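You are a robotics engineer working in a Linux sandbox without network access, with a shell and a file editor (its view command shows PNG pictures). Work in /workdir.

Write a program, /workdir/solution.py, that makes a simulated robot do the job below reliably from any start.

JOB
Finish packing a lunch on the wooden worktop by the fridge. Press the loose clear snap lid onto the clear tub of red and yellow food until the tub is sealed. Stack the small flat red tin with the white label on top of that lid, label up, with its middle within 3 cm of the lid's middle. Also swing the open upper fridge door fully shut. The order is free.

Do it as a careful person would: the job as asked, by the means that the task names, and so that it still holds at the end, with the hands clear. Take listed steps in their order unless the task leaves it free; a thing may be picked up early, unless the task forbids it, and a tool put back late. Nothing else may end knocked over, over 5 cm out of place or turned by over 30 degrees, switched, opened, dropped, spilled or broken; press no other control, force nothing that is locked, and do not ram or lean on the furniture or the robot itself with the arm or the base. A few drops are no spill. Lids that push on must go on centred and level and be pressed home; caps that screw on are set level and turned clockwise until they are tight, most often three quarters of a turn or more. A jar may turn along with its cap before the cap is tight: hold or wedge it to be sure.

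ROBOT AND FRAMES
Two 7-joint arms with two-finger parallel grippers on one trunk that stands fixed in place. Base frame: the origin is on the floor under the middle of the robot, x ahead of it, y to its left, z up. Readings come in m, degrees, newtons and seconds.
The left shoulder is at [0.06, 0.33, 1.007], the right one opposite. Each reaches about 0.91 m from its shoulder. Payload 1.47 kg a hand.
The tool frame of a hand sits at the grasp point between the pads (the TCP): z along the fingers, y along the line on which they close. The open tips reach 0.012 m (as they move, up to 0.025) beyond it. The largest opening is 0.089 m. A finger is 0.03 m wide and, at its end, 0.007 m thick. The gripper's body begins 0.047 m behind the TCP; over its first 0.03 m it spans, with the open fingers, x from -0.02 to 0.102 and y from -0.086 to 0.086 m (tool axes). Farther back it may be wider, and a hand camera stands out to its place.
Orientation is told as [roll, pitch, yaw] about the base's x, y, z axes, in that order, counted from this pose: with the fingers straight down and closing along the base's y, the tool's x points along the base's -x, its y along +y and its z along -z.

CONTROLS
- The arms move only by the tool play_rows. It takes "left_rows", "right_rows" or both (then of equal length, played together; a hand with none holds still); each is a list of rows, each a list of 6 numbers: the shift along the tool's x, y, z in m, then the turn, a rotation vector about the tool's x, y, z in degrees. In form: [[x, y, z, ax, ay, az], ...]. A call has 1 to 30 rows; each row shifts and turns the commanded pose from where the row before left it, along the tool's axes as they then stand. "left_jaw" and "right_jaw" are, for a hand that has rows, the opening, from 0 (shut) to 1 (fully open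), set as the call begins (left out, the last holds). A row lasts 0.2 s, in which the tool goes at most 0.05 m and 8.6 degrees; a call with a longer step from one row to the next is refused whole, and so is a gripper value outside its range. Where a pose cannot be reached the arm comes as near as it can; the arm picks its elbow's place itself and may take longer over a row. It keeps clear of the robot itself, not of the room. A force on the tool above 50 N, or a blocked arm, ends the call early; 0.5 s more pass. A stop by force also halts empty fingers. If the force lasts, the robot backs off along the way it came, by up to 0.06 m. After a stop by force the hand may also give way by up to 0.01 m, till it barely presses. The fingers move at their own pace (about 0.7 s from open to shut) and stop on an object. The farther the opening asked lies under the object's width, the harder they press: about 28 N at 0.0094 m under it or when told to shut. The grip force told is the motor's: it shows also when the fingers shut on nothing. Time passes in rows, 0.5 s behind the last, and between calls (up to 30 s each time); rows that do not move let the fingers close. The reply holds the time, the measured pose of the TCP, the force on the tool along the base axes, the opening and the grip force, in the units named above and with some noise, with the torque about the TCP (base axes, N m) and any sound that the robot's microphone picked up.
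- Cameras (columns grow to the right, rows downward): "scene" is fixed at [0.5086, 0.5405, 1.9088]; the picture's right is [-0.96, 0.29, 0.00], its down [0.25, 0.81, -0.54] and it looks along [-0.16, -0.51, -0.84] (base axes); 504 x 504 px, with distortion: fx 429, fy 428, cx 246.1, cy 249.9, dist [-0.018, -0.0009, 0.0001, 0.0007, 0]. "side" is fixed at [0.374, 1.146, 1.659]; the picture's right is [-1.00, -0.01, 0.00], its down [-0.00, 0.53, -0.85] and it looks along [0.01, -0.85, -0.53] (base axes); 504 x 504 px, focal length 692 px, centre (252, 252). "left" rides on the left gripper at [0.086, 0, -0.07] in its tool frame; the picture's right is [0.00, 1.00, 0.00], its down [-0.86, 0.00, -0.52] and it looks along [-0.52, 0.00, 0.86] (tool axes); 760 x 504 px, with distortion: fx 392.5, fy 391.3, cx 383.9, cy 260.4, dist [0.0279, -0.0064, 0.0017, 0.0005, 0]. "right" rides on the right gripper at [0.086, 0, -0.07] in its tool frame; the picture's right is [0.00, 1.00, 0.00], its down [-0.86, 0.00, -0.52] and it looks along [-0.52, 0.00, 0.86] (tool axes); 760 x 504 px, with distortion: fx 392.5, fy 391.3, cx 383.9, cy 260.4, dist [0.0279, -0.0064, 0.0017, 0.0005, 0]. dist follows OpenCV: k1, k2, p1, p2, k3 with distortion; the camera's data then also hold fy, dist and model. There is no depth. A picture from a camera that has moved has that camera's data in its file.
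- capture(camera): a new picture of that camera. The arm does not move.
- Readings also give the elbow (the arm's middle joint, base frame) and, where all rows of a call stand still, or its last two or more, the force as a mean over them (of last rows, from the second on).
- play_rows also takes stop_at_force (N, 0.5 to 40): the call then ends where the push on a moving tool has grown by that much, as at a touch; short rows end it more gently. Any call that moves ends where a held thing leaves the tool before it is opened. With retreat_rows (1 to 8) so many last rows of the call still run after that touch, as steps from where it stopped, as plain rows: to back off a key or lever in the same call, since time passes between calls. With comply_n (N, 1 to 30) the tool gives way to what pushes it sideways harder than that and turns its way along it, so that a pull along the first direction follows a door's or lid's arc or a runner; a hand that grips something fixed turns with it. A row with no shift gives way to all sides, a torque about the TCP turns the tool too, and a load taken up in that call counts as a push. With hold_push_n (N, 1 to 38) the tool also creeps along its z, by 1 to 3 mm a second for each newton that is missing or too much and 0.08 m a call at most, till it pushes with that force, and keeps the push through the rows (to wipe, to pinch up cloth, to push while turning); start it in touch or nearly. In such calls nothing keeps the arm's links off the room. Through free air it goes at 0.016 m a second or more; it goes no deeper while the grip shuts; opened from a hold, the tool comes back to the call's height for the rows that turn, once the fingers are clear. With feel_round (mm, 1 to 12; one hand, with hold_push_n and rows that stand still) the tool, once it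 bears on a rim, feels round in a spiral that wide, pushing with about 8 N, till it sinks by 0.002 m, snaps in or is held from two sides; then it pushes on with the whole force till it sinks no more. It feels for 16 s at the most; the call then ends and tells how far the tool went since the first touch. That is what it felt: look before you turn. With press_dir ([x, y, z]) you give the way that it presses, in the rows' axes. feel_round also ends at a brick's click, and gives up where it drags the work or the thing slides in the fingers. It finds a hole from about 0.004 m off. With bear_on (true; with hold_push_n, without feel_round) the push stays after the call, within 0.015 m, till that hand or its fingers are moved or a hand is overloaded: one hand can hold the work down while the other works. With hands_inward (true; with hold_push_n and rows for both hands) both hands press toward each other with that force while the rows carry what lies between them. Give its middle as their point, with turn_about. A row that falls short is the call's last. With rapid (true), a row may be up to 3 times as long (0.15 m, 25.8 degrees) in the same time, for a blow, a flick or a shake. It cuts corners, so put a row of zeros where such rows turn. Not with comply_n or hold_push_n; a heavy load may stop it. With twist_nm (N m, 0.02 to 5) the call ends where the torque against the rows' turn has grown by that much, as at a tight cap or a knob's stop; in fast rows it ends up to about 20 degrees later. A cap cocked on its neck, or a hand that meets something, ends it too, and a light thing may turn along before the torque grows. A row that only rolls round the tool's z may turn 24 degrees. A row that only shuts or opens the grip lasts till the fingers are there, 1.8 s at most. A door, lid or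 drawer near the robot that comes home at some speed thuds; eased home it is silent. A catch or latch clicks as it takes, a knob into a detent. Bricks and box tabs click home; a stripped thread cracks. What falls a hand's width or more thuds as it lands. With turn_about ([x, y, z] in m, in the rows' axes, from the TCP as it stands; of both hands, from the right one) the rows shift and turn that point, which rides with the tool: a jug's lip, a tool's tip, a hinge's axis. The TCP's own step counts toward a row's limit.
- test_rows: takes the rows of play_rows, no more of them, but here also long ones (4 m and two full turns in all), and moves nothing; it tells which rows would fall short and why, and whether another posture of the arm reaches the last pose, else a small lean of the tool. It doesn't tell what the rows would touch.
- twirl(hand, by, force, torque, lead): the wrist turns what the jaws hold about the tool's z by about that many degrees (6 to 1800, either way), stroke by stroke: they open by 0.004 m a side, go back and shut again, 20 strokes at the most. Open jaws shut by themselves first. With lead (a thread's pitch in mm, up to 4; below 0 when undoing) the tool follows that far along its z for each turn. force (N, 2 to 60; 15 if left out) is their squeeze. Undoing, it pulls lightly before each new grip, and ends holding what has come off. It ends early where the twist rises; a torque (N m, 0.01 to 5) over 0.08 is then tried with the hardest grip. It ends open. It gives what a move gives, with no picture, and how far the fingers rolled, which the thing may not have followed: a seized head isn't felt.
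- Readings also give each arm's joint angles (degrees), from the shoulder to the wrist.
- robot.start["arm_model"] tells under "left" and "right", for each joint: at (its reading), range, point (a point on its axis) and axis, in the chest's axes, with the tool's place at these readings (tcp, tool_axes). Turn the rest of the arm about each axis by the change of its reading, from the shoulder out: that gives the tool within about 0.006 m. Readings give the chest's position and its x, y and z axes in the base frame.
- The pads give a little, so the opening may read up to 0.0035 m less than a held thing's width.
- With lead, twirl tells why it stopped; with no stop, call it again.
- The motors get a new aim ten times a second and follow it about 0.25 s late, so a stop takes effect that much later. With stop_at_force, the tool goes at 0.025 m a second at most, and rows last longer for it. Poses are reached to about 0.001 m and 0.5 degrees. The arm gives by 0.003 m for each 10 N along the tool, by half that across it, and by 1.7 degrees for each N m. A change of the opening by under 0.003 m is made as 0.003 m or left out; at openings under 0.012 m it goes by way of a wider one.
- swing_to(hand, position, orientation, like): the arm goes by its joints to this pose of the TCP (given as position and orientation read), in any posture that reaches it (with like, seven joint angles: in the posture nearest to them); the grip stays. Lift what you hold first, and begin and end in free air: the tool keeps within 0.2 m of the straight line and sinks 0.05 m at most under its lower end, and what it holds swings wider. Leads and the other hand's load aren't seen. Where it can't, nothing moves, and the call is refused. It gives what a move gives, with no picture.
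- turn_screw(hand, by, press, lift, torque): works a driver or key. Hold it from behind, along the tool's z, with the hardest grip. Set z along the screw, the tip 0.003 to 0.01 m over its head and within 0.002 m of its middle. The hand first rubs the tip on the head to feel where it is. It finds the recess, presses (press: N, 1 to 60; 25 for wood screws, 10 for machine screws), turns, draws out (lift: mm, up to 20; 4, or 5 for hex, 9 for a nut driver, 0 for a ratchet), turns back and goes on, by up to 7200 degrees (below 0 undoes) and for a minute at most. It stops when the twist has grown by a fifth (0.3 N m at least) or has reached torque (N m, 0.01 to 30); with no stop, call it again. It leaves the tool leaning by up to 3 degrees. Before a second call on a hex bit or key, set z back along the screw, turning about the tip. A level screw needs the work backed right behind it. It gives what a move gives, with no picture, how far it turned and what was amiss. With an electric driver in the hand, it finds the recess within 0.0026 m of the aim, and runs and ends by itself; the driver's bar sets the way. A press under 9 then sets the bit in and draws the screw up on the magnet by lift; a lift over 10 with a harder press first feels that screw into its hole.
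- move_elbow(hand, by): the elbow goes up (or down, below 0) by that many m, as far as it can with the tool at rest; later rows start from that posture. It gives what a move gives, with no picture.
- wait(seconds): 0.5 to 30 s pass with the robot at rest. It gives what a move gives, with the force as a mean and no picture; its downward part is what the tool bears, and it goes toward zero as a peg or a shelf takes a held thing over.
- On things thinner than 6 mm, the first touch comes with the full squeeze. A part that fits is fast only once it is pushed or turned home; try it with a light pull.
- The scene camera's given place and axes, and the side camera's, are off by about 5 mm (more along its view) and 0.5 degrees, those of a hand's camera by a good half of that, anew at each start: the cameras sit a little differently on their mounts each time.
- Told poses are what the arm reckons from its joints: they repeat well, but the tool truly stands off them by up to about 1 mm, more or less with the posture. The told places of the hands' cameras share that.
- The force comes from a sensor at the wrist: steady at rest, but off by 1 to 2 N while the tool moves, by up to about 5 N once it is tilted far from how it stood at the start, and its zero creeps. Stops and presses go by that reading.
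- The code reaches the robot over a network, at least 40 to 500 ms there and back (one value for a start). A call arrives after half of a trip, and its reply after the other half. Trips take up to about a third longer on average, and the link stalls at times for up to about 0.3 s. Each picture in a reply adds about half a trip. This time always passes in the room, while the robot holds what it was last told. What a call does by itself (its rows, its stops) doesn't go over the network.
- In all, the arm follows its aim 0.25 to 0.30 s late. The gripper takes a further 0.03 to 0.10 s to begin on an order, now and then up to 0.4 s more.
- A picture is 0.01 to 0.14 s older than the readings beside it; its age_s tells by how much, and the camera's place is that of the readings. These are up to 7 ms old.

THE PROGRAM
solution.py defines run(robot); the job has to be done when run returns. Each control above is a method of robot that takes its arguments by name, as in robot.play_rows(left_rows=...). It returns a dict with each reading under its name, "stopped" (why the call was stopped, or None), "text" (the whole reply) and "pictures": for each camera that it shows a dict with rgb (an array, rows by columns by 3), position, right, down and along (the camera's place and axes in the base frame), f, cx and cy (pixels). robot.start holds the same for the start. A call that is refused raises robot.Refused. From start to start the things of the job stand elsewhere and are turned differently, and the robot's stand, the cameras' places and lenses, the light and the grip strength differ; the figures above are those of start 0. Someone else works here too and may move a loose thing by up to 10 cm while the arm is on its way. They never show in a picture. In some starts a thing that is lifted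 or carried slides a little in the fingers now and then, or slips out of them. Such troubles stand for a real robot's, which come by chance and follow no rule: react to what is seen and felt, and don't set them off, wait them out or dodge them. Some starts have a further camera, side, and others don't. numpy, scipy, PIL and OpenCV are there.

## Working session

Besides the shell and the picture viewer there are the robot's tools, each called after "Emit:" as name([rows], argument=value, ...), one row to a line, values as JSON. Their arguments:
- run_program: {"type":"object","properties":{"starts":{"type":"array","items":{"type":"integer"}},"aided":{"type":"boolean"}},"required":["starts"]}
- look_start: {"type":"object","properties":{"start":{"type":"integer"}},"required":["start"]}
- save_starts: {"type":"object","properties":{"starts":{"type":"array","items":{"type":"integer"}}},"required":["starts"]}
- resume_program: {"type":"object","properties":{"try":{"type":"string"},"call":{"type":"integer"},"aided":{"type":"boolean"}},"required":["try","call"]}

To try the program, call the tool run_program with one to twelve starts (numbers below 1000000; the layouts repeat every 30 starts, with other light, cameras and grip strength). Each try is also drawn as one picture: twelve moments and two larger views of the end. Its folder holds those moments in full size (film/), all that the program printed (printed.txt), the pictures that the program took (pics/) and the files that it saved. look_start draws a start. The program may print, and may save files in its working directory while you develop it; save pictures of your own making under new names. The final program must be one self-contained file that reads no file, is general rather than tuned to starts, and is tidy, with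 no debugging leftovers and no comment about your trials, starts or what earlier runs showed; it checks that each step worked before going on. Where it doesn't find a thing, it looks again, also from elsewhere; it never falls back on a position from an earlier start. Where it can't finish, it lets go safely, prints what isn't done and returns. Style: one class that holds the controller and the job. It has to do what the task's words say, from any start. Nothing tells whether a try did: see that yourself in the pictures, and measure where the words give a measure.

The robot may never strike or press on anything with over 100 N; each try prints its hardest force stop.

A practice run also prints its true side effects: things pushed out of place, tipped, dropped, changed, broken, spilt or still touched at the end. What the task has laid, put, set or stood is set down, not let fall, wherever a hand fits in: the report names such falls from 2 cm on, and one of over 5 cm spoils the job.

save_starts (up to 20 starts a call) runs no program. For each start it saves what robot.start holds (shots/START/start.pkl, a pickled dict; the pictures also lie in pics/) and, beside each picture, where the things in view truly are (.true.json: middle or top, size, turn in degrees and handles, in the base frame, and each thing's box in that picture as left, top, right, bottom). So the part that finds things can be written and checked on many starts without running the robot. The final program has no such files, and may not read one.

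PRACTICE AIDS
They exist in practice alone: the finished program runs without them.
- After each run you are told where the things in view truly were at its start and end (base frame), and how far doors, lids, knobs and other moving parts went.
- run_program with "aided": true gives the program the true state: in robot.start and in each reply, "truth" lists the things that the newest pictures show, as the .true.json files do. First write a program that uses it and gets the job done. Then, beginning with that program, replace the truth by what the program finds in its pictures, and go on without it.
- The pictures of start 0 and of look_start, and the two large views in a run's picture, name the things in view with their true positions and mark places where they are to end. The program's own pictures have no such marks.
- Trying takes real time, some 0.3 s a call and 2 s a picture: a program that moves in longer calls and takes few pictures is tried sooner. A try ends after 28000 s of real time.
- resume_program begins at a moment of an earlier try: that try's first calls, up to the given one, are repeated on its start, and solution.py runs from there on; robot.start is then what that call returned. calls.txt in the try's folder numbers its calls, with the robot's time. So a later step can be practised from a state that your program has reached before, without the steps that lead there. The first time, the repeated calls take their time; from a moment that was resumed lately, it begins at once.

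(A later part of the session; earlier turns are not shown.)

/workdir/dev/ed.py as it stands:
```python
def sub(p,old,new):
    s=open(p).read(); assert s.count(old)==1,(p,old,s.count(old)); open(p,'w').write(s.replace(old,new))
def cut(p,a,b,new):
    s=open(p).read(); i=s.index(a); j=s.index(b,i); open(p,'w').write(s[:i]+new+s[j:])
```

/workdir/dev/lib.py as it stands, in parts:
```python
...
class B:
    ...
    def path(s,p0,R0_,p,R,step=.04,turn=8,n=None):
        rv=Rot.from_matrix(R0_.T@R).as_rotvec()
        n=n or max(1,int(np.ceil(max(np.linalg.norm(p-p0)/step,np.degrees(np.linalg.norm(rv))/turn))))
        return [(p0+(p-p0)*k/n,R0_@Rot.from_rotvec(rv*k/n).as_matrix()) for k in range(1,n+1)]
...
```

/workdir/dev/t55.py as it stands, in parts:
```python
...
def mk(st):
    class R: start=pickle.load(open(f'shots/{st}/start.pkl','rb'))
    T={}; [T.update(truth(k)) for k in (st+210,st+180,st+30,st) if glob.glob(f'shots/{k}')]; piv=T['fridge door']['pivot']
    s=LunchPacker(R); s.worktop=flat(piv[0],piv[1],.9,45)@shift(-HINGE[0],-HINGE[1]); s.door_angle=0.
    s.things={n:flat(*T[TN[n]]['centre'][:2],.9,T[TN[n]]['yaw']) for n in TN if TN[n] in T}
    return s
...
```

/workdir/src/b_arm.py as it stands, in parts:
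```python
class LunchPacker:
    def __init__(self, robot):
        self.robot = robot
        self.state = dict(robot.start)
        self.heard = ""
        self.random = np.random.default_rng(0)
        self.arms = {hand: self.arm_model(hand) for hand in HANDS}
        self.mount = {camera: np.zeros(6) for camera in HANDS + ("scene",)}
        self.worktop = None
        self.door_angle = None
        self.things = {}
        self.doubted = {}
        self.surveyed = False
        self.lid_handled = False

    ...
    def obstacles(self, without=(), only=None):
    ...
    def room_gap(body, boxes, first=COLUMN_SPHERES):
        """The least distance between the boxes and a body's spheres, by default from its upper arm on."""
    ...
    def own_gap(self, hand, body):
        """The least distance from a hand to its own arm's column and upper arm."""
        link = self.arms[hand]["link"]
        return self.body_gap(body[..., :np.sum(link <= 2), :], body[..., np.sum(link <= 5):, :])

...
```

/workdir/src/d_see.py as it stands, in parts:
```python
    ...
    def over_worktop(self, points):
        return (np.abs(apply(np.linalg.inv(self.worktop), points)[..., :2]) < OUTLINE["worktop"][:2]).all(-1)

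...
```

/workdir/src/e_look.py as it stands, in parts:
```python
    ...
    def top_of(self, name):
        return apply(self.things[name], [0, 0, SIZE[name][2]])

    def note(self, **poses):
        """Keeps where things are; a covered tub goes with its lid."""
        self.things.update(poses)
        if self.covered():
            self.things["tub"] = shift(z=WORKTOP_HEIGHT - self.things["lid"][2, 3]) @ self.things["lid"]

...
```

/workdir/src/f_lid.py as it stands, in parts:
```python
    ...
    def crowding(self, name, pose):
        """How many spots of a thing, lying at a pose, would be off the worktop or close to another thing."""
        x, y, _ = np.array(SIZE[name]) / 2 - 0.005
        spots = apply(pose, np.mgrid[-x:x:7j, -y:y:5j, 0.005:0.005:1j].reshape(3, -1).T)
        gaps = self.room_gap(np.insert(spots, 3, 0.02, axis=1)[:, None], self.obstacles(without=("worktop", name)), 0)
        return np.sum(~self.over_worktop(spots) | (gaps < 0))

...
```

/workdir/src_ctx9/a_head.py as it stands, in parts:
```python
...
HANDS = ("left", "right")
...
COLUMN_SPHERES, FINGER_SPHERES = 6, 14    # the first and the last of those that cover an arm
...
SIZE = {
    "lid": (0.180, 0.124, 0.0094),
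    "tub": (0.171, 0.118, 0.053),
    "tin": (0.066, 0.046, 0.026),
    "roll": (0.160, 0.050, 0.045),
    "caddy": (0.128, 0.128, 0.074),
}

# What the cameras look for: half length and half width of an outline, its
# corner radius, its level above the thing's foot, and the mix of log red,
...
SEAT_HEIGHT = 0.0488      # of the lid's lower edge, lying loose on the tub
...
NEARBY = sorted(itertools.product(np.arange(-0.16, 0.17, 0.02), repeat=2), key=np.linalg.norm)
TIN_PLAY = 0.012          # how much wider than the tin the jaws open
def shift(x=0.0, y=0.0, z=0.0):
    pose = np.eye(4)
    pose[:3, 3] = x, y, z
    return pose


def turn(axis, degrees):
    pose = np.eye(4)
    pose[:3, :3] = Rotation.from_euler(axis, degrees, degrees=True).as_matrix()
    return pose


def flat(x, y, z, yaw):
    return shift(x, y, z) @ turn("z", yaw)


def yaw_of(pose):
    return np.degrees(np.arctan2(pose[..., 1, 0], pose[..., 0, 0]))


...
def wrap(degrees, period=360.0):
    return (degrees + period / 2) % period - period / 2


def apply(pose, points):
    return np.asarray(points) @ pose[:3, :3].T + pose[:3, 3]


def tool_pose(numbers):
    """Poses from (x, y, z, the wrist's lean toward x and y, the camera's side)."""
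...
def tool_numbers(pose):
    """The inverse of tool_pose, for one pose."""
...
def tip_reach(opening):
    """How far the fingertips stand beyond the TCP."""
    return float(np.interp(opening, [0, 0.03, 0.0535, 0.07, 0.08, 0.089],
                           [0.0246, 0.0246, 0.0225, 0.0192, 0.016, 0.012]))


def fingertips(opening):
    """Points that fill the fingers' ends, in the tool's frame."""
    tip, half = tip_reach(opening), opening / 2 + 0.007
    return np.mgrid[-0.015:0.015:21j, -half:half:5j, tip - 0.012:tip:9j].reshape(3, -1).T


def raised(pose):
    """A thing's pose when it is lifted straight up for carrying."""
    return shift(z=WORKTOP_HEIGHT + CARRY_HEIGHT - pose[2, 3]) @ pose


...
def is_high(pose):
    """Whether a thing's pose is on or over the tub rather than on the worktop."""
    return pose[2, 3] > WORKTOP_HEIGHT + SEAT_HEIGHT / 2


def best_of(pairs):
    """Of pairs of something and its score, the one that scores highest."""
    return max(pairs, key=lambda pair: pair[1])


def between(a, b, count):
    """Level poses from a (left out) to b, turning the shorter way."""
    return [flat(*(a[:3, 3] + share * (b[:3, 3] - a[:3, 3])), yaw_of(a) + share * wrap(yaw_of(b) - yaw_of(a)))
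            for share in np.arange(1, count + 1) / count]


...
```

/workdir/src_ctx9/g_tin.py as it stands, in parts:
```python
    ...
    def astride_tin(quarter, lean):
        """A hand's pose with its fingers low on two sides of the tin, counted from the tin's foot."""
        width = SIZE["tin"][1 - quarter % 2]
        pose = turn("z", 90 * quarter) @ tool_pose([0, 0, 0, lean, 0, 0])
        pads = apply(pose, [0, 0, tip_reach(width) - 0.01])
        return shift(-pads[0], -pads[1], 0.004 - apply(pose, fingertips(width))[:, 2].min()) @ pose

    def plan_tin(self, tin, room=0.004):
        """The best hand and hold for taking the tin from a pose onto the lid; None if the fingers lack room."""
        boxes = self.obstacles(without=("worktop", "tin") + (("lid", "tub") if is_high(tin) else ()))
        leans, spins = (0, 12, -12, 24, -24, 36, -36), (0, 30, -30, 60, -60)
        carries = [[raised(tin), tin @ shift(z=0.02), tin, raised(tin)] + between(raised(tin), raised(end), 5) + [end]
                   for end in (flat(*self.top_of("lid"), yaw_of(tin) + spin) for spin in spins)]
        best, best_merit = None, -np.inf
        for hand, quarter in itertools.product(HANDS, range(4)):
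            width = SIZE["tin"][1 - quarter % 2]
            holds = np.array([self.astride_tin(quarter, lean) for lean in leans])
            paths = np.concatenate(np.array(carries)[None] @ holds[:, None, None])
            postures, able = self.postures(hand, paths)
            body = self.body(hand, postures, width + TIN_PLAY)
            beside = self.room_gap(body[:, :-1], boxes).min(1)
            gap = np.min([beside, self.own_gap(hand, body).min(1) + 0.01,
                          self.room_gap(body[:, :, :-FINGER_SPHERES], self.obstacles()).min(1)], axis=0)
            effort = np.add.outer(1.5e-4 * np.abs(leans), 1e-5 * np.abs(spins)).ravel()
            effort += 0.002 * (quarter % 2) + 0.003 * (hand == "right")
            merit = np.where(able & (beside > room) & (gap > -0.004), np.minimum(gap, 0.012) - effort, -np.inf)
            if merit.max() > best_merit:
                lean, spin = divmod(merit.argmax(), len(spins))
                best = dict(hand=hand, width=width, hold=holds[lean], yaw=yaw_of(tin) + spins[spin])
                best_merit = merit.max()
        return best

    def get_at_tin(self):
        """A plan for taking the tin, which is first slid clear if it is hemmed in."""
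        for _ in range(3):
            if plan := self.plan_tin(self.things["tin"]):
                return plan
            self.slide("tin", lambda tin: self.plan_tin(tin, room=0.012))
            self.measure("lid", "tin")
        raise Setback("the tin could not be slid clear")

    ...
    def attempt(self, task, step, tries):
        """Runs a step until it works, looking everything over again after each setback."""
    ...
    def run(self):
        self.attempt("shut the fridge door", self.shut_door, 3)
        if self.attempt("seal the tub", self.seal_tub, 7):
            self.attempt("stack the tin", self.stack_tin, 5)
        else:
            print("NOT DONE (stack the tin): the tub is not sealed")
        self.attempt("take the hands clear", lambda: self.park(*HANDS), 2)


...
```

```bash
cd /workdir && python - <<'E'
import sys; sys.path.insert(0,'dev')
from ed import *
sub('src/g_tin.py','self.attempt("stack the tin", self.stack_tin, 5)','self.attempt("stack the tin", self.stack_tin, 7)')
E
cat src/*.py > solution.py; python -m py_compile solution.py; cp solution.py dev/final_v2.py; diff dev/final_v1.py solution.py
```

```text
1464c1464
<             self.attempt("stack the tin", self.stack_tin, 5)
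---
>             self.attempt("stack the tin", self.stack_tin, 7)
```

Emit:
run_program(starts=[1012,1013,1014,1015,1016,1017,1018,1019,1020,1021,1022,1023])

```text
start 1012: the program ran to its end; ended at 936 s after 385 calls; force stops 0; side effects: herb tin tipped; picture: runs/068_start1012/film.png
truly, at the start (base frame, m): fridge door middle [0.669, -0.622, 1.262], turned to 35.0 degrees (shut 0.0, open 112.0); food tub middle [0.519, 0.283, 0.927], turned 129.0 degrees; tea tin middle [0.604, 0.08, 0.913], turned 16.0 degrees; lid middle [0.332, 0.332, 0.905], turned 45.0 degrees; bin bag roll middle [0.616, 0.374, 0.922], turned 135.0 degrees; caddy lid middle [0.743, 0.232, 0.968], turned 45.0 degrees
truly, at the end (base frame, m): fridge door middle [0.755, -0.471, 1.262], turned to 0.0 degrees (shut 0.0, open 112.0); food tub middle [0.52, 0.282, 0.927], turned 129.0 degrees; tea tin middle [0.565, 0.0, 0.913], turned 45.0 degrees; lid middle [0.52, 0.282, 0.952], turned -51.0 degrees; bin bag roll middle [0.616, 0.374, 0.922], turned 135.0 degrees; caddy lid middle [0.743, 0.232, 0.968], turned 45.0 degrees
truly, parts that move: fridge door turns from 0 (shut) to 112 (open) degrees: 35 at the start, -0 to 35 on the way, 0 at the end; tea cupboard door turns from 0 (shut) to 88 (open) degrees: 0 at the start, 0 to 0 on the way, 0 at the end; contact grill dial turns from 0 (shut) to 160 (open) degrees: 0 at the start, 0 to 0 on the way, 0 at the end; contact grill lid turns from 0 (shut) to 98 (open) degrees: -0 at the start, -0 to -0 on the way, -0 at the end; minute timer knob turns from 0 (shut) to 300 (open) degrees: 0 at the start, 0 to 0 on the way, 0 at the end; warming drawer knob turns from 0 (shut) to 80 (open) degrees: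 -0 at the start, -0 to -0 on the way, -0 at the end
Setback (stack the tin): the tin slipped out
Setback (stack the tin): the lid or the tin could not be measured
Setback (stack the tin): the lid or the tin could not be measured
Setback (stack the tin): the lid or the tin could not be measured
Setback (stack the tin): the lid or the tin could not be measured
Setback (stack the tin): the lid or the tin could not be measured
NOT DONE (stack the tin): the lid or the tin could not be measured

start 1013: the program ran to its end; ended at 220 s after 124 calls; force stops 0; side effects: none; picture: runs/068_start1013/film.png
truly, at the start (base frame, m): fridge door middle [0.669, -0.693, 1.262], turned to 35.0 degrees (shut 0.0, open 112.0); food tub middle [0.491, 0.152, 0.927], turned -9.0 degrees; tea tin middle [0.579, -0.053, 0.913], turned -51.0 degrees; lid middle [0.332, 0.262, 0.905], turned 45.0 degrees
truly, at the end (base frame, m): fridge door middle [0.755, -0.542, 1.262], turned to 0.0 degrees (shut 0.0, open 112.0); food tub middle [0.494, 0.151, 0.927], turned -9.0 degrees; tea tin middle [0.495, 0.152, 0.97], turned -51.0 degrees; lid middle [0.494, 0.151, 0.952], turned -8.0 degrees; bin bag roll middle [0.627, 0.245, 0.922], turned 135.0 degrees; utensil unit top drawer middle [0.505, 0.275, 0.767], slid to 0.0 (shut 0.0, open 0.384)
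truly, parts that move: fridge door turns from 0 (shut) to 112 (open) degrees: 35 at the start, -0 to 35 on the way, 0 at the end; utensil unit top drawer slides from 0 (shut) to 384 (open) mm: 0 at the start, 0 to 0 on the way, 0 at the end; utensil unit middle drawer slides from 0 (shut) to 384 (open) mm: 0 at the start, 0 to 0 on the way, 0 at the end

start 1014: the program ran to its end; ended at 447 s after 258 calls; force stops 0; side effects: none; picture: runs/068_start1014/film.png
truly, at the start (base frame, m): fridge door middle [0.669, -0.622, 1.262], turned to 35.0 degrees (shut 0.0, open 112.0); food tub middle [0.47, 0.225, 0.927], turned 80.0 degrees; tea tin middle [0.617, 0.114, 0.913], turned 81.0 degrees; lid middle [0.332, 0.332, 0.905], turned 45.0 degrees
truly, at the end (base frame, m): fridge door middle [0.755, -0.471, 1.262], turned to 0.0 degrees (shut 0.0, open 112.0); food tub middle [0.538, 0.256, 0.927], turned 81.0 degrees; tea tin middle [0.538, 0.256, 0.97], turned 74.0 degrees; lid middle [0.538, 0.256, 0.952], turned 82.0 degrees; bin bag roll middle [0.606, 0.384, 0.922], turned 135.0 degrees; caddy lid middle [0.733, 0.242, 0.968], turned 45.0 degrees
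truly, parts that move: fridge door turns from 0 (shut) to 112 (open) degrees: 35 at the start, -0 to 35 on the way, 0 at the end; warming drawer knob turns from 0 (shut) to 80 (open) degrees: -0 at the start, -0 to -0 on the way, -0 at the end; contact grill lid turns from 0 (shut) to 98 (open) degrees: -0 at the start, -0 to -0 on the way, -0 at the end
Setback (stack the tin): the tin slipped out
Setback (stack the tin): the tin slipped out

start 1015: the program ran to its end; ended at 239 s after 124 calls; force stops 0; side effects: none; picture: runs/068_start1015/film.png
truly, at the start (base frame, m): fridge door middle [0.669, -0.622, 1.262], turned to 35.0 degrees (shut 0.0, open 112.0); food tub middle [0.484, 0.223, 0.927], turned 45.0 degrees; tea tin middle [0.522, 0.076, 0.913], turned -52.0 degrees; lid middle [0.332, 0.332, 0.905], turned 45.0 degrees; bin bag roll middle [0.626, 0.364, 0.922], turned 135.0 degrees; caddy lid middle [0.753, 0.223, 0.968], turned 45.0 degrees
truly, at the end (base frame, m): fridge door middle [0.755, -0.471, 1.262], turned to 0.0 degrees (shut 0.0, open 112.0); food tub middle [0.485, 0.223, 0.927], turned 45.0 degrees; tea tin middle [0.485, 0.222, 0.97], turned -52.0 degrees; lid middle [0.485, 0.223, 0.952], turned 44.0 degrees; bin bag roll middle [0.626, 0.364, 0.922], turned 135.0 degrees
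truly, parts that move: fridge door turns from 0 (shut) to 112 (open) degrees: 35 at the start, -0 to 35 on the way, 0 at the end; contact grill lid turns from 0 (shut) to 98 (open) degrees: -0 at the start, -0 to -0 on the way, -0 at the end

start 1016: the program ran to its end; ended at 232 s after 129 calls; force stops 0; side effects: none; picture: runs/068_start1016/film.png
truly, at the start (base frame, m): fridge door middle [0.669, -0.622, 1.262], turned to 35.0 degrees (shut 0.0, open 112.0); food tub middle [0.421, 0.189, 0.927], turned 44.0 degrees; tea tin middle [0.593, 0.095, 0.913], turned -113.0 degrees; lid middle [0.332, 0.332, 0.905], turned 45.0 degrees
truly, at the end (base frame, m): fridge door middle [0.755, -0.471, 1.262], turned to 0.0 degrees (shut 0.0, open 112.0); food tub middle [0.421, 0.188, 0.927], turned 44.0 degrees; tea tin middle [0.422, 0.187, 0.97], turned -113.0 degrees; lid middle [0.421, 0.188, 0.952], turned 44.0 degrees; bin bag roll middle [0.607, 0.296, 0.922], turned 135.0 degrees; utensil unit top drawer middle [0.505, 0.346, 0.767], slid to 0.0 (shut 0.0, open 0.384)
truly, parts that move: fridge door turns from 0 (shut) to 112 (open) degrees: 35 at the start, -0 to 35 on the way, 0 at the end; utensil unit top drawer slides from 0 (shut) to 384 (open) mm: 0 at the start, 0 to 0 on the way, 0 at the end; tea cupboard door turns from 0 (shut) to 88 (open) degrees: 0 at the start, 0 to 0 on the way, 0 at the end; utensil unit middle drawer slides from 0 (shut) to 384 (open) mm: 0 at the start, 0 to 0 on the way, 0 at the end

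start 1017: the program ran to its end; ended at 238 s after 128 calls; force stops 0; side effects: none; picture: runs/068_start1017/film.png
truly, at the start (base frame, m): fridge door middle [0.669, -0.693, 1.262], turned to 35.0 degrees (shut 0.0, open 112.0); food tub middle [0.494, 0.119, 0.927], turned -104.0 degrees; tea tin middle [0.622, 0.019, 0.913], turned -127.0 degrees; lid middle [0.332, 0.262, 0.905], turned 45.0 degrees
truly, at the end (base frame, m): fridge door middle [0.755, -0.542, 1.262], turned to 0.0 degrees (shut 0.0, open 112.0); food tub middle [0.495, 0.119, 0.927], turned -104.0 degrees; tea tin middle [0.494, 0.117, 0.97], turned -127.0 degrees; lid middle [0.495, 0.119, 0.952], turned 75.0 degrees; bin bag roll middle [0.625, 0.242, 0.922], turned 135.0 degrees; minute timer knob middle [0.493, 0.603, 0.889], turned to 0.0 degrees (shut 0.0, open 300.0); utensil unit top drawer middle [0.505, 0.275, 0.767], slid to 0.0 (shut 0.0, open 0.384)
truly, parts that move: fridge door turns from 0 (shut) to 112 (open) degrees: 35 at the start, -0 to 35 on the way, 0 at the end; utensil unit top drawer slides from 0 (shut) to 384 (open) mm: 0 at the start, 0 to 0 on the way, 0 at the end; kettle lid turns from 0 (shut) to 82 (open) degrees: -0 at the start, -0 to -0 on the way, -0 at the end; minute timer knob turns from 0 (shut) to 300 (open) degrees: 0 at the start, 0 to 0 on the way, 0 at the end; warming drawer knob turns from 0 (shut) to 80 (open) degrees: -0 at the start, -0 to -0 on the way, -0 at the end; contact grill dial turns from 0 (shut) to 160 (open) degrees: 0 at the start, 0 to 0 on the way, 0 at the end; grill knob turns from 0 (shut) to 160 (open) degrees: 0 at the start, 0 to 0 on the way, 0 at the end; utensil unit middle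 drawer slides from 0 (shut) to 384 (open) mm: 0 at the start, 0 to 0 on the way, 0 at the end

start 1018: the program ran to its end; ended at 244 s after 127 calls; force stops 0; side effects: none; picture: runs/068_start1018/film.png
truly, at the start (base frame, m): fridge door middle [0.669, -0.622, 1.262], turned to 35.0 degrees (shut 0.0, open 112.0); food tub middle [0.506, 0.237, 0.927], turned -107.0 degrees; tea tin middle [0.656, 0.071, 0.913], turned -148.0 degrees; lid middle [0.332, 0.332, 0.905], turned 45.0 degrees
truly, at the end (base frame, m): fridge door middle [0.755, -0.471, 1.262], turned to 0.0 degrees (shut 0.0, open 112.0); food tub middle [0.505, 0.235, 0.927], turned -107.0 degrees; tea tin middle [0.503, 0.235, 0.97], turned -148.0 degrees; lid middle [0.505, 0.235, 0.952], turned 72.0 degrees; bin bag roll middle [0.613, 0.378, 0.922], turned 135.0 degrees; caddy lid middle [0.74, 0.236, 0.968], turned 45.0 degrees
truly, parts that move: fridge door turns from 0 (shut) to 112 (open) degrees: 35 at the start, -0 to 35 on the way, 0 at the end; contact grill lid turns from 0 (shut) to 98 (open) degrees: -0 at the start, -0 to -0 on the way, -0 at the end

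start 1019: the program ran to its end; ended at 295 s after 162 calls; force stops 0; side effects: none; picture: runs/068_start1019/film.png
truly, at the start (base frame, m): fridge door middle [0.669, -0.622, 1.262], turned to 35.0 degrees (shut 0.0, open 112.0); food tub middle [0.472, 0.187, 0.927], turned 165.0 degrees; tea tin middle [0.601, 0.014, 0.913], turned 178.0 degrees; lid middle [0.332, 0.332, 0.905], turned 45.0 degrees
truly, at the end (base frame, m): fridge door middle [0.755, -0.471, 1.262], turned to 0.0 degrees (shut 0.0, open 112.0); food tub middle [0.473, 0.185, 0.927], turned 165.0 degrees; tea tin middle [0.473, 0.184, 0.97], turned 168.0 degrees; lid middle [0.473, 0.185, 0.952], turned -15.0 degrees; bin bag roll middle [0.672, 0.361, 0.922], turned 135.0 degrees
truly, parts that move: fridge door turns from 0 (shut) to 112 (open) degrees: 35 at the start, -0 to 35 on the way, 0 at the end
Setback (stack the tin): the tin slipped out

start 1020: the program ran to its end; ended at 292 s after 177 calls; force stops 0; side effects: none; picture: runs/068_start1020/film.png
truly, at the start (base frame, m): fridge door middle [0.669, -0.622, 1.262], turned to 35.0 degrees (shut 0.0, open 112.0); food tub middle [0.486, 0.165, 0.927], turned -132.0 degrees; tea tin middle [0.55, 0.073, 0.913], turned 70.0 degrees; lid middle [0.332, 0.332, 0.905], turned 45.0 degrees
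truly, at the end (base frame, m): fridge door middle [0.755, -0.471, 1.262], turned to 0.0 degrees (shut 0.0, open 112.0); food tub middle [0.427, 0.235, 0.927], turned -132.0 degrees; tea tin middle [0.428, 0.235, 0.97], turned 70.0 degrees; lid middle [0.427, 0.235, 0.952], turned 48.0 degrees; bin bag roll middle [0.605, 0.293, 0.922], turned 135.0 degrees
truly, parts that move: fridge door turns from 0 (shut) to 112 (open) degrees: 35 at the start, -0 to 35 on the way, 0 at the end

start 1021: the program ran to its end; ended at 217 s after 127 calls; force stops 0; side effects: none; picture: runs/068_start1021/film.png
truly, at the start (base frame, m): fridge door middle [0.704, -0.657, 1.262], turned to 35.0 degrees (shut 0.0, open 112.0); food tub middle [0.498, 0.137, 0.927], turned 105.0 degrees; tea tin middle [0.697, 0.056, 0.913], turned 13.0 degrees; lid middle [0.368, 0.297, 0.905], turned 45.0 degrees
truly, at the end (base frame, m): fridge door middle [0.791, -0.506, 1.262], turned to 0.0 degrees (shut 0.0, open 112.0); food tub middle [0.498, 0.137, 0.927], turned 105.0 degrees; tea tin middle [0.498, 0.136, 0.97], turned 12.0 degrees; lid middle [0.498, 0.137, 0.952], turned 106.0 degrees; bin bag roll middle [0.661, 0.329, 0.922], turned 135.0 degrees
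truly, parts that move: fridge door turns from 0 (shut) to 112 (open) degrees: 35 at the start, -0 to 35 on the way, 0 at the end

start 1022: the program ran to its end; ended at 214 s after 125 calls; force stops 0; side effects: none; picture: runs/068_start1022/film.png
truly, at the start (base frame, m): fridge door middle [0.669, -0.622, 1.262], turned to 35.0 degrees (shut 0.0, open 112.0); food tub middle [0.5, 0.21, 0.927], turned 167.0 degrees; tea tin middle [0.567, 0.015, 0.913], turned -165.0 degrees; lid middle [0.332, 0.332, 0.905], turned 45.0 degrees
truly, at the end (base frame, m): fridge door middle [0.755, -0.471, 1.262], turned to 0.0 degrees (shut 0.0, open 112.0); food tub middle [0.501, 0.209, 0.927], turned 167.0 degrees; tea tin middle [0.5, 0.208, 0.97], turned -165.0 degrees; lid middle [0.501, 0.209, 0.952], turned -13.0 degrees; bin bag roll middle [0.672, 0.361, 0.922], turned 135.0 degrees
truly, parts that move: fridge door turns from 0 (shut) to 112 (open) degrees: 35 at the start, -0 to 35 on the way, 0 at the end

start 1023: the program ran to its end; ended at 282 s after 160 calls; force stops 0; side effects: none; picture: runs/068_start1023/film.png
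truly, at the start (base frame, m): fridge door middle [0.634, -0.587, 1.262], turned to 35.0 degrees (shut 0.0, open 112.0); food tub middle [0.473, 0.319, 0.927], turned -136.0 degrees; tea tin middle [0.588, 0.229, 0.913], turned 178.0 degrees; lid middle [0.297, 0.368, 0.905], turned 45.0 degrees; caddy lid middle [0.697, 0.279, 0.968], turned 45.0 degrees; bin bag roll middle [0.569, 0.421, 0.922], turned 135.0 degrees; tea bag caddy middle [0.697, 0.279, 0.931], turned 45.0 degrees
truly, at the end (base frame, m): fridge door middle [0.72, -0.436, 1.262], turned to 0.0 degrees (shut 0.0, open 112.0); food tub middle [0.473, 0.318, 0.927], turned -136.0 degrees; tea tin middle [0.473, 0.319, 0.97], turned -179.0 degrees; lid middle [0.473, 0.318, 0.952], turned 44.0 degrees; bin bag roll middle [0.569, 0.421, 0.922], turned 135.0 degrees; caddy lid middle [0.697, 0.279, 0.968], turned 45.0 degrees; tea bag caddy middle [0.697, 0.279, 0.931], turned 45.0 degrees
truly, parts that move: fridge door turns from 0 (shut) to 112 (open) degrees: 35 at the start, -0 to 35 on the way, 0 at the end; contact grill lid turns from 0 (shut) to 98 (open) degrees: -0 at the start, -0 to -0 on the way, -0 at the end; warming drawer knob turns from 0 (shut) to 80 (open) degrees: -0 at the start, -0 to -0 on the way, -0 at the end
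Setback (stack the tin): the tin was not caught
```

View /workdir/runs/068_start1012/film.png

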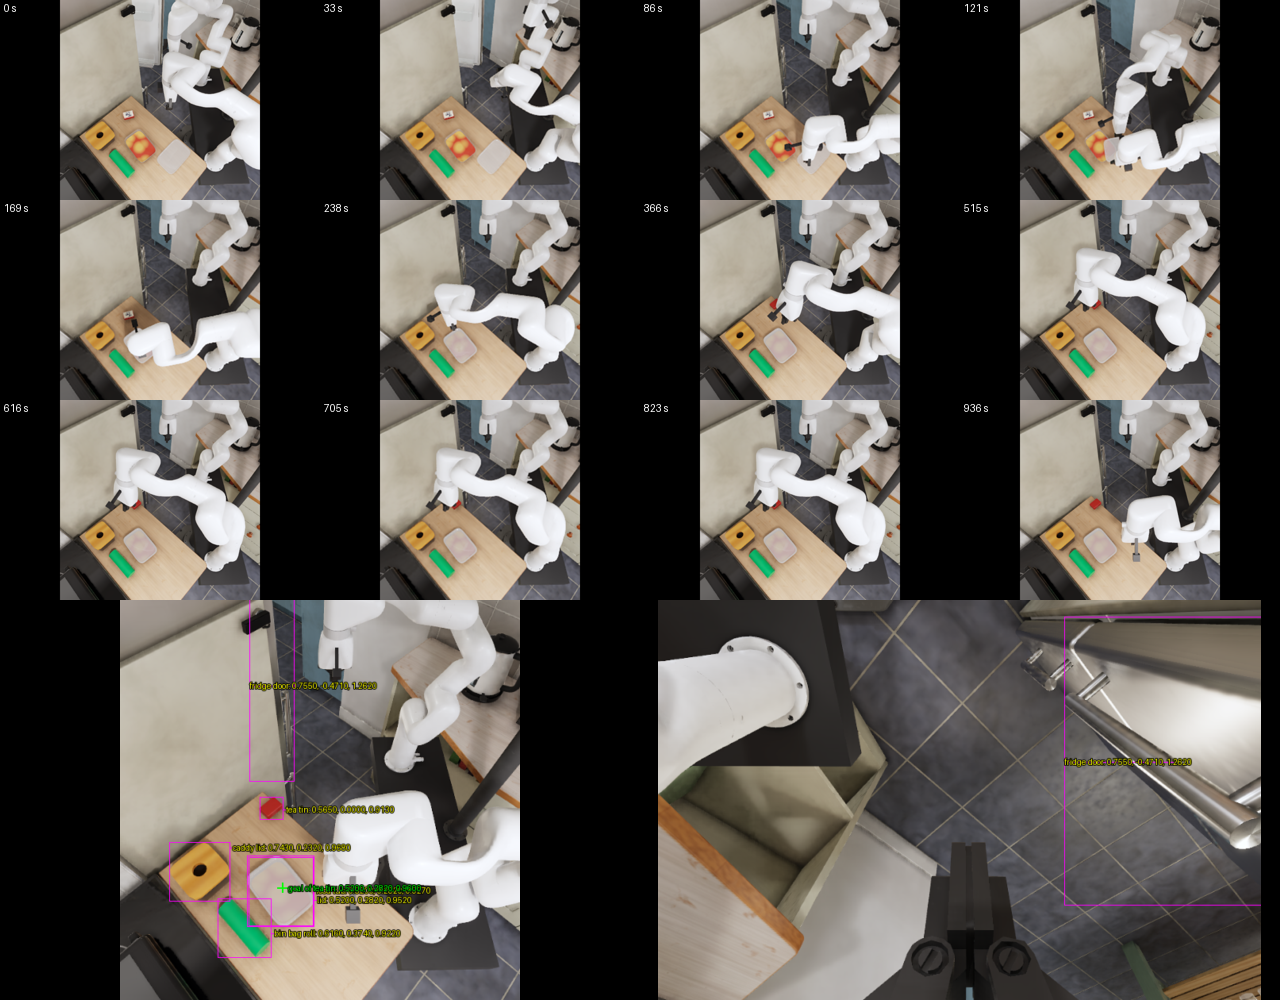

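```bash
cd /workdir && awk '{printf "%s:%s%s ", $1, substr($4,1,1), ($4=="capture"?"("int($2)")":"")}' runs/068_start1012/calls.txt | cut -d' ' -f90-175; ls runs/068_start1012/pics | grep png | sed 's/.png//' | sed -n 22,50p | tr '\n' ' '
```

```text
90:p 91:p 92:p 93:p 94:p 95:p 96:p 97:p 98:p 99:p 100:s 101:c(200) 102:s 103:s 104:c(205) 105:s 106:c(207) 107:s 108:s 109:c(213) 110:s 111:p 112:s 113:c(220) 114:p 115:p 116:p 117:p 118:p 119:p 120:p 121:s 122:p 123:s 124:s 125:c(246) 126:s 127:c(249) 128:s 129:s 130:c(254) 131:c(266) 132:s 133:s 134:s 135:c(279) 136:s 137:s 138:s 139:c(286) 140:s 141:s 142:s 143:c(294) 144:s 145:s 146:s 147:c(302) 148:c(314) 149:s 150:s 151:c(323) 152:s 153:s 154:c(329) 155:s 156:c(331) 157:s 158:s 159:c(336) 160:s 161:s 162:s 163:s 164:c(346) 165:s 166:c(349) 167:s 168:s 169:c(353) 170:c(366) 171:s 172:s 173:s 174:c(379) 175:s
089_right 102_left 106_left 110_scene 111_left 125_left 128_left 130_left 134_left 138_left 152_left 154_left 158_left 159_scene 163_left 168_left 172_left 177_left 178_scene 181_left 184_left 186_left 190_left 195_left 198_left 201_left 202_scene 206_left 211_left 
```

```bash
cd /workdir && cp -r src src_v2 && python - <<'E'
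import sys; sys.path.insert(0,'dev')
from ed import *
sub('src/a_head.py','''    "tin": (0.066, 0.046, 0.026),
''','''    "tin": (0.066, 0.046, 0.026),
    "upturned tin": (0.066, 0.046, 0.026),
    "tin on its side": (0.066, 0.026, 0.046),
    "tin on its end": (0.046, 0.026, 0.066),
''')
sub('src/a_head.py','''    "caddy": (0.128, 0.128, 0.074),
}
''','''    "caddy": (0.128, 0.128, 0.074),
}
TIPPED = ("upturned tin", "tin on its side", "tin on its end")
''')
cut('src/g_tin.py','    def plan_tin(self','    def get_at_tin','''    def rate_holds(self, hand, holds, carries, width, boxes, room):
        """How clear an arm keeps with each hold (rows) along each way of the tin (columns); -inf if it cannot."""
        postures, able = self.postures(hand, np.concatenate(np.array(carries)[None] @ np.array(holds)[:, None, None]))
        body = self.body(hand, postures, width + TIN_PLAY)
        beside = self.room_gap(body[:, :-1], boxes).min(1)
        gap = np.min([beside, self.own_gap(hand, body).min(1) + 0.01,
                      self.room_gap(body[:, :, :-FINGER_SPHERES], self.obstacles()).min(1)], axis=0)
        merit = np.where(able & (beside > room) & (gap > -0.004), np.minimum(gap, 0.012), -np.inf)
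        return merit.reshape(len(holds), -1)

    def plan_tin(self, tin, room=0.004):
        """The best hand and hold for taking the tin from a pose onto the lid; None if the fingers lack room."""
        boxes = self.obstacles(without=("worktop", "tin") + (("lid", "tub") if is_high(tin) else ()))
        leans, spins = (0, 12, -12, 24, -24, 36, -36), (0, 30, -30, 60, -60)
        carries = [[raised(tin), tin @ shift(z=0.02), tin, raised(tin)] + between(raised(tin), raised(end), 5) + [end]
                   for end in (flat(*self.top_of("lid"), yaw_of(tin) + spin) for spin in spins)]
        best = None, -np.inf
        for hand, quarter in itertools.product(HANDS, range(4)):
            width = SIZE["tin"][1 - quarter % 2]
            holds = [self.astride_tin(quarter, lean) for lean in leans]
            merit = self.rate_holds(hand, holds, carries, width, boxes, room)
            merit -= np.add.outer(1.5e-4 * np.abs(leans), 1e-5 * np.abs(spins))
            merit -= 0.002 * (quarter % 2) + 0.003 * (hand == "right")
            lean, spin = np.unravel_index(merit.argmax(), merit.shape)
            plan = dict(hand=hand, width=width, hold=holds[lean], yaw=yaw_of(tin) + spins[spin])
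            best = best_of([best, (plan, merit.max())])
        return best[0]

    def astride_tipped_tin(self, lean, camera):
        """A hand's pose on the tipped tin's ends, with the fingertips off the worktop before and after a roll."""
        length, depth, height = SIZE[self.tin]
        pose = shift(z=height / 2) @ tool_pose([0, 0, 0, 0, lean, camera]) @ shift(z=0.008 - tip_reach(length))
        lack = 0.004 - apply(pose, fingertips(length)).min(0) - [0, depth / 2, 0]
        return shift(0, *np.maximum(lack[1:], 0)) @ pose

    def plan_roll(self, tin, room=0.004):
        """A hand and hold for rolling the tipped tin a quarter turn, its y side coming up; None if there is none."""
        length, depth, height = SIZE[self.tin]
        rolls = [shift(z=height / 2) @ turn("x", angle) @ shift(z=-height / 2) for angle in range(15, 91, 15)]
        rolled = shift(z=(depth - height) / 2) @ rolls[-1]
        holds = [self.astride_tipped_tin(*way) for way in itertools.product(range(15, 76, 10), (90, 270))]
        boxes = self.obstacles(without=("worktop", self.tin))
        spots = (shift(*offset) @ tin for offset in NEARBY)
        for spot in itertools.islice((spot for spot in spots if self.is_roomy(spot)), 0, 20, 4):
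            ends = [spot @ turn("z", spin) for spin in range(-120, 121, 30)]
            ways = [between(raised(tin), raised(end), len(rolls)) @ np.array(rolls) for end in ends]
            carries = [[raised(tin), tin, raised(tin), *way, end @ rolled, way[-1]] for way, end in zip(ways, ends)]
            merit = np.array([self.rate_holds(hand, holds, carries, length, boxes, room) for hand in HANDS])
            merit -= 2e-5 * np.abs(range(-120, 121, 30))
            hand, hold, end = np.unravel_index(merit.argmax(), merit.shape)
            if merit.max() > -np.inf:
                return dict(hand=HANDS[hand], width=length, hold=holds[hold], way=ways[end], rolled=rolled, end=ends[end], merit=merit.max())
        return None

    def is_roomy(self, spot):
        """Whether the tin could lie at a spot in any way, well within the worktop and clear of the other things."""
        return not any(self.crowding(self.tin, spot @ turn("z", side) @ shift(0.02)) for side in range(0, 360, 60))

''')
sub('src/a_head.py','''        self.things = {}
''','''        self.things = {}
        self.tin = "tin"          # its name among the things, which tells how it lies
''')
E
cat dev/t55.py | head -20
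cat > dev/t64.py <<'E'
# Monte Carlo: can a tipped tin be rolled?
from t55 import *
rng=np.random.default_rng(int(sys.argv[1])); full=[0,3,4,5,7,8,9,15,16,18,19,20,22,23,24,25,26,27,28]
for k in range(int(sys.argv[2])):
    st=int(rng.choice(full)); s=mk(st); s.note(lid=s.things['tub']@shift(z=SEAT_HEIGHT)); t0=s.things.pop('tin')
    s.tin=name=TIPPED[k%3]
    while True:
        p=shift(*rng.normal(0,.05,2))@t0@turn('z',rng.uniform(0,360))
        x,y,_=np.array(SIZE[name])/2; sp=apply(p,np.mgrid[-x:x:7j,-y:y:5j,.005:.005:1j].reshape(3,-1).T)
        if s.over_worktop(p[:3,3]) and s.room_gap(np.insert(sp,3,.002,axis=1),s.obstacles(without=('worktop',)),0)>0: break
    s.things[name]=p; t=time.time(); q=s.plan_roll(p); w=np.linalg.inv(s.worktop)@p
    print(st,name,w[:2,3],'%.0f'%yaw_of(w),'crowd',s.crowding(name,p),'%.1fs'%(time.time()-t),q and (q['hand'],tool_numbers(q['hold'])[3:].round(),(q['end']-p)[:2,3],round(wrap(yaw_of(q['end'])-yaw_of(p))),round(q['merit']*1000,1)),flush=True)
E
python dev/t64.py 0 30
```

```text
# tin gaps on the 30 layouts and in the two failed runs
from t2 import *
import glob,time
def gaps(s):
    tin=s.things['tin']; boxes=s.obstacles(without=('worktop','tin'))
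    try: q=s.plan_tin()
    except G['Setback']: return None
    path=np.array([raised(tin),tin@shift(z=.02),tin])@q['hold']
    P,ab=s.postures(q['hand'],path[None]); b=s.body(q['hand'],P,q['width']+TIN_PLAY)
    return q['hand'],q['width'],tool_numbers(q['hold'])[3:].round(),round(1000*s.room_gap(b,boxes).min(),1)
def mk(st):
    class R: start=pickle.load(open(f'shots/{st}/start.pkl','rb'))
    T={}; [T.update(truth(k)) for k in (st+210,st+180,st+30,st) if glob.glob(f'shots/{k}')]; piv=T['fridge door']['pivot']
    s=LunchPacker(R); s.worktop=flat(piv[0],piv[1],.9,45)@shift(-HINGE[0],-HINGE[1]); s.door_angle=0.
    s.things={n:flat(*T[TN[n]]['centre'][:2],.9,T[TN[n]]['yaw']) for n in TN if TN[n] in T}
    return s
if __name__=='__main__':
  for st in range(30):
    s=mk(st); s.note(lid=s.things['tub']@shift(z=SEAT_HEIGHT)); t=time.time(); print(st,list(s.things),gaps(s),'%.1f s'%(time.time()-t))
  for st,t in ((7,(.498,.166,-52)),(10,(.583,.221,119))):
26 upturned tin [-0.073 -0.171] -152 crowd 0 1.7s None
22 tin on its side [-0.1   -0.185] -171 crowd 0 0.7s ('left', array([-0., 15., 90.]), array([-0.  , -0.02]), 90, np.float64(3.6))
28 tin on its end [-0.133 -0.28 ] 101 crowd 0 0.7s ('left', array([-0., 45., 90.]), array([-0.02,  0.02]), 0, np.float64(12.0))
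23 upturned tin [-0.152 -0.217] 56 crowd 0 0.3s ('left', array([ 0., 65., 90.]), array([-0., -0.]), 30, np.float64(11.4))
15 tin on its side [-0.04  -0.322] 54 crowd 17 0.3s ('left', array([ -0.,  55., -90.]), array([-0.04,  0.04]), 120, np.float64(4.2))
0 tin on its end [-0.101 -0.212] 24 crowd 0 0.7s ('left', array([  0.,  35., -90.]), array([-0.  , -0.02]), -120, np.float64(1.3))
25 upturned tin [-0.163 -0.138] 151 crowd 0 0.3s ('left', array([ 0., 35., 90.]), array([ 0.04, -0.  ]), 120, np.float64(6.1))
28 tin on its side [-0.076 -0.258] 67 crowd 0 0.3s ('left', array([ -0.,  55., -90.]), array([-0., -0.]), 90, np.float64(10.2))
26 tin on its end [-0.101 -0.234] 162 crowd 0 1.7s None
18 upturned tin [-0.095 -0.23 ] 5 crowd 0 1.1s None
7 tin on its side [-0.01  -0.226] -5 crowd 0 1.7s None
9 tin on its end [-0.101 -0.208] -18 crowd 0 1.0s ('left', array([  0.,  35., -90.]), array([-0.  , -0.04]), -60, np.float64(10.8))
0 upturned tin [-0.078 -0.218] 111 crowd 0 1.1s None
3 tin on its side [ 0.024 -0.127] -106 crowd 2 1.7s None
19 tin on its end [-0.018 -0.112] 125 crowd 0 0.7s ('left', array([  0.,  65., -90.]), array([-0.02, -0.04]), -120, np.float64(8.3))
4 upturned tin [-0.021 -0.266] 89 crowd 14 1.3s ('left', array([  0.,  65., -90.]), array([-0.1 , -0.06]), -30, np.float64(-3.3))
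15 tin on its side [-0.1   -0.241] 85 crowd 0 0.3s ('left', array([  0.,  65., -90.]), array([-0., -0.]), 30, np.float64(11.4))
19 tin on its end [0.015 0.056] -60 crowd 0 0.3s ('left', array([-0., 25., 90.]), array([-0.  ,  0.02]), -120, np.float64(-3.7))
4 upturned tin [-0.124 -0.261] -6 crowd 0 0.3s ('left', array([ -0.,  25., -90.]), array([-0., -0.]), -90, np.float64(5.7))
23 tin on its side [-0.102 -0.226] -0 crowd 0 0.6s ('right', array([  0.,  35., -90.]), array([-0.  , -0.02]), -90, np.float64(0.8))
16 tin on its end [-0.012 -0.281] 127 crowd 0 1.7s None
19 upturned tin [-0.02  -0.113] -91 crowd 0 1.7s None
27 tin on its side [-0.073 -0.229] 13 crowd 0 1.3s ('right', array([  0.,  35., -90.]), array([-0.04, -0.04]), -90, np.float64(6.4))
23 tin on its end [-0.157 -0.294] -153 crowd 0 1.7s None
20 upturned tin [-0.002 -0.29 ] 165 crowd 1 0.8s None
3 tin on its side [-0.031 -0.173] 178 crowd 0 0.3s ('left', array([-0., 25., 90.]), array([-0., -0.]), 90, np.float64(-4.5))
24 tin on its end [-0.071 -0.231] -33 crowd 0 0.3s ('left', array([ 0., 35., 90.]), array([-0., -0.]), -60, np.float64(10.8))
8 upturned tin [-0.205 -0.224] 97 crowd 16 0.3s ('left', array([ 0., 65., 90.]), array([0.04, 0.04]), 0, np.float64(12.0))
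18 tin on its side [-0.139 -0.218] -68 crowd 0 0.3s ('left', array([ -0.,  15., -90.]), array([-0., -0.]), -30, np.float64(9.8))
25 tin on its end [-0.197 -0.286] -152 crowd 9 1.6s NoneTraceback (most recent call last):
  File "<stdin>", line 74, in <module>
  File "/workdir/dev/ed.py", line 2, in sub
    s=open(p).read(); assert s.count(old)==1,(p,old,s.count(old)); open(p,'w').write(s.replace(old,new))
                             ^^^^^^^^^^^^^^^
AssertionError: ('src/a_head.py', '        self.things = {}\n', 0)
```

```bash
cd /workdir && python - <<'E'
import sys; sys.path.insert(0,'dev')
from ed import *
sub('src/b_arm.py','''        self.things = {}
''','''        self.things = {}
        self.tin = "tin"          # its name among the things, which tells how it lies
''')
E
cat > dev/t65.py <<'E'
# which leans are possible for picking / placing in which azimuth (worktop frame)?
from t55 import *
rng=np.random.default_rng(0)
for st in (26,18,7,16,0,23):
    s=mk(st); s.note(lid=s.things['tub']@shift(z=SEAT_HEIGHT)); t0=s.things.pop('tin'); s.tin='upturned tin'
    print(st,{n:(np.linalg.inv(s.worktop)@p)[:2,3].round(2) for n,p in dict(s.things,tin=t0).items()})
    boxes=s.obstacles(without=('worktop',))
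    for spot in (t0,s.worktop@shift(-.11,.17)):
      for hand in HANDS:
        rows=[]
        for cam in (90,270):
            leans=range(5,86,10); holds=[s.astride_tipped_tin(l,cam) for l in leans]
            tins=[flat(*spot[:3,3],45+az-90) for az in range(0,360,30)]
            m=s.rate_holds(hand,holds,[[raised(t),t,raised(t)] for t in tins],.066,boxes,.004)
            rows.append(' '.join(''.join(str(l//10) if v>-1 else '.' for l,v in zip(leans,col)) for col in m.T))
        print('  ',hand[0],'cam down',rows[0]); print('  ',hand[0],'cam up  ',rows[1])
E
python dev/t65.py
```

```text
26 {'lid': array([-0.15, -0.01]), 'tub': array([-0.15, -0.01]), 'roll': array([ 0.06, -0.07]), 'caddy': array([ 0.05, -0.26]), 'tin': array([-0.09, -0.2 ])}
   l cam down ......... 01....... ......... ......... 01....... 0123..... 0123..... 0123..... 01....... ......... 0........ .........
   l cam up   012...... 01....... ......... ..23..... 0123..... 0123456.. 0123456.. 0123456.. 01....... ......... 0........ 01.......
   r cam down ......... ......... ......... ......... .1....... .123..... ..23..... .123..... .12...... ......... ......... .........
   r cam up   ......... ......... ......... ......... .123..... .123456.. .123456.. .123456.. .12...... ......... ......... .........
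   l cam down 0123..... 0123..... 0123..... 0123..... 01....... 01....... 01234.... 0123..... 01....... 0........ 01....... 0123.....
   l cam up   0123456.. 0123456.. 0123456.. 0123456.. 01....... 01....... 01234.... 01234.... 0123..... 0123..... 0123..... 01.......
   r cam down ......... ......... ......... ......... ......... ..23..... .12345... ..23..... ......... ......... ......... .........
   r cam up   ......... ......... ......... ......... ......... ..23456.. .1234567. .1234.... ..23..... ...3..... ......... .........
18 {'lid': array([-0.08, -0.09]), 'tub': array([-0.08, -0.09]), 'roll': array([ 0.07, -0.07]), 'caddy': array([ 0.06, -0.26]), 'tin': array([-0.18, -0.26])}
   l cam down 0123..... 01....... 0........ 01....... 0123456.. 012345678 012345678 012...... 0........ 0........ 0........ 0........
   l cam up   0123..... 0123..... 0123..... 0123..... 0123456.. 012345678 012345678 012...... 0........ 0........ 0........ 0........
   r cam down 0........ 0........ 0........ 01....... 0123456.. 012345678 012345678 012...... 0........ 0........ 0........ 0........
   r cam up   0........ 0........ 012...... 0123..... 0123456.. 012345678 012345678 012...... 0........ 0........ 0........ 0........
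   l cam down 0123..... 0123..... 0123..... 0123..... 01....... 01....... 01234.... 0123..... 0123..... 0123..... 0123..... 0123.....
   l cam up   0123456.. 0123456.. 0123456.. 0123456.. 01....... 01....... 01234.... 0123456.. 0123456.. 01234.... 01234.... 01.......
   r cam down ......... ......... ......... ......... ......... ..23..... .12345... ..23..... ..23..... ...3..... ......... .........
   r cam up   ......... ......... ......... ......... ......... ..23456.. .1234567. .123456.. ..23456.. ...34.... ......... .........
7 {'lid': array([-0.12, -0.03]), 'tub': array([-0.12, -0.03]), 'roll': array([ 0.12, -0.04]), 'caddy': array([ 0.11, -0.23]), 'tin': array([-0.09, -0.21])}
   l cam down 0........ 012...... 0123..... 0........ 0........ 012...... 0123..... 0123..... 01....... 0........ 0........ 01.......
   l cam up   012...... 012...... 0123..... 0123..... 012...... 012...... 0123456.. 0123456.. 01....... 0........ 0........ 01.......
   r cam down ......... ......... ......... ......... ......... .12...... .123..... .123..... ......... ......... ......... .........
   r cam up   ......... ......... ......... ......... .12...... .12...... .123456.. .123456.. ......... ......... ......... .........
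   l cam down 0123..... 0123..... 0123..... 0123..... 01....... 01....... 01234.... 0123..... 0........ 0........ 0........ 0123.....
   l cam up   0123456.. 0123456.. 0123456.. 0123456.. 01....... 01....... 01234.... 01234.... 0123..... 0123..... 0123..... 01.......
   r cam down ......... ......... ......... ......... ......... ..23..... .12345... ..23..... ......... ......... ......... .........
   r cam up   ......... ......... ......... ......... ......... ..23456.. .1234567. .1234.... ..23..... ...3..... ......... .........
16 {'lid': array([-0.04, -0.  ]), 'tub': array([-0.04, -0.  ]), 'roll': array([0.12, 0.01]), 'caddy': array([ 0.11, -0.18]), 'tin': array([ 0. , -0.2])}
   l cam down ......... ......... ......... ......... ......... .123..... 0123..... .123..... ......... ......... ......... .........
   l cam up   0........ ......... ......... ......... ......... .123456.. 0123456.. .123456.. ......... ......... ......... .........
   r cam down ......... ......... ......... ......... ......... ...3..... ...3..... ...3..... ......... ......... ......... .........
   r cam up   ......... ......... ......... ......... ......... ...3456.. ..23456.. ...3456.. ......... ......... ......... .........
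   l cam down 0123..... 0123..... 0123..... 0123..... 01....... 01....... 01234.... 0123..... 0123..... 0........ 0........ 0123.....
   l cam up   0123456.. 0123456.. 0123456.. 0123456.. 01....... 01....... 01234.... 0123..... 0123..... 0123..... 0123..... 01.......
   r cam down ......... ......... ......... ......... ......... ..23..... .12345... ..23..... ..23..... ......... ......... .........
   r cam up   ......... ......... ......... ......... ......... ..23456.. .1234567. .123..... ..23..... ...3..... ......... .........
0 {'lid': array([-0.12, -0.07]), 'tub': array([-0.12, -0.07]), 'roll': array([ 0.06, -0.07]), 'caddy': array([ 0.05, -0.26]), 'tin': array([-0.14, -0.18])}
   l cam down ......... ......... ......... 0........ ......... ......... ......... ......... 012...... 01....... 01....... .........
   l cam up   ......... ......... ......... 01....... ......... ......... ......... .......7. 012...... 01....... 01....... .........
   r cam down ......... ......... ......... 0........ ......... ......... ......... ......... 0123..... 01....... 0........ .........
   r cam up   ......... ......... ......... 01....... ......... ......... ......... .......7. 0123..... 01....... 0........ .........
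   l cam down 0123..... 0123..... 0123..... 0123..... 01....... 01....... 01234.... 0123..... 0123..... 0123..... 0123..... 0123.....
   l cam up   0123456.. 0123456.. 0123456.. 0123456.. 01....... 01....... 01234.... 0123456.. 012345... 012345... 01234.... 01.......
   r cam down ......... ......... ......... ......... ......... ..23..... .12345... ..23..... ..23..... ...3..... ......... .........
   r cam up   ......... ......... ......... ......... ......... ..23456.. .1234567. .123456.. ..2345... ...345... ......... .........
23 {'lid': array([-0.07, -0.04]), 'tub': array([-0.07, -0.04]), 'roll': array([ 0.09, -0.07]), 'caddy': array([ 0.08, -0.26]), 'tin': array([-0.16, -0.24])}
   l cam down 0........ 0123..... 01....... 0123..... 0123..... 012345678 012345678 0........ ......... ......... ......... .........
   l cam up   0........ 0123..... 0123..... 01234.... 0123456.. 012345678 012345678 0........ ......... ......... ......... .........
   r cam down 0........ 01....... 01....... 0123..... 0123..... 012345678 012345678 0123..... 01....... 0........ 0........ 0........
   r cam up   0........ 01....... 0123..... 01234.... 0123456.. 012345678 012345678 0123..... 01....... 0........ 0........ 0........
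   l cam down 0123..... 0123..... 0123..... 012...... ......... 012...... 012345... 0123..... 0123..... 0........ 0........ 0123.....
   l cam up   0123456.. 0123456.. 0123456.. 012...... 01....... 012...... 01234567. 0123456.. 0123..... 0123..... ......... 01234....
   r cam down ......... ......... ......... ......... 0123..... 0123..... 012345... 0123..... 0123..... 0........ ......... .........
   r cam up   ......... ......... ......... ......... 0123456.. 0123456.. 01234567. 01234.6.. 0123..... 0123..... ......... .........
```

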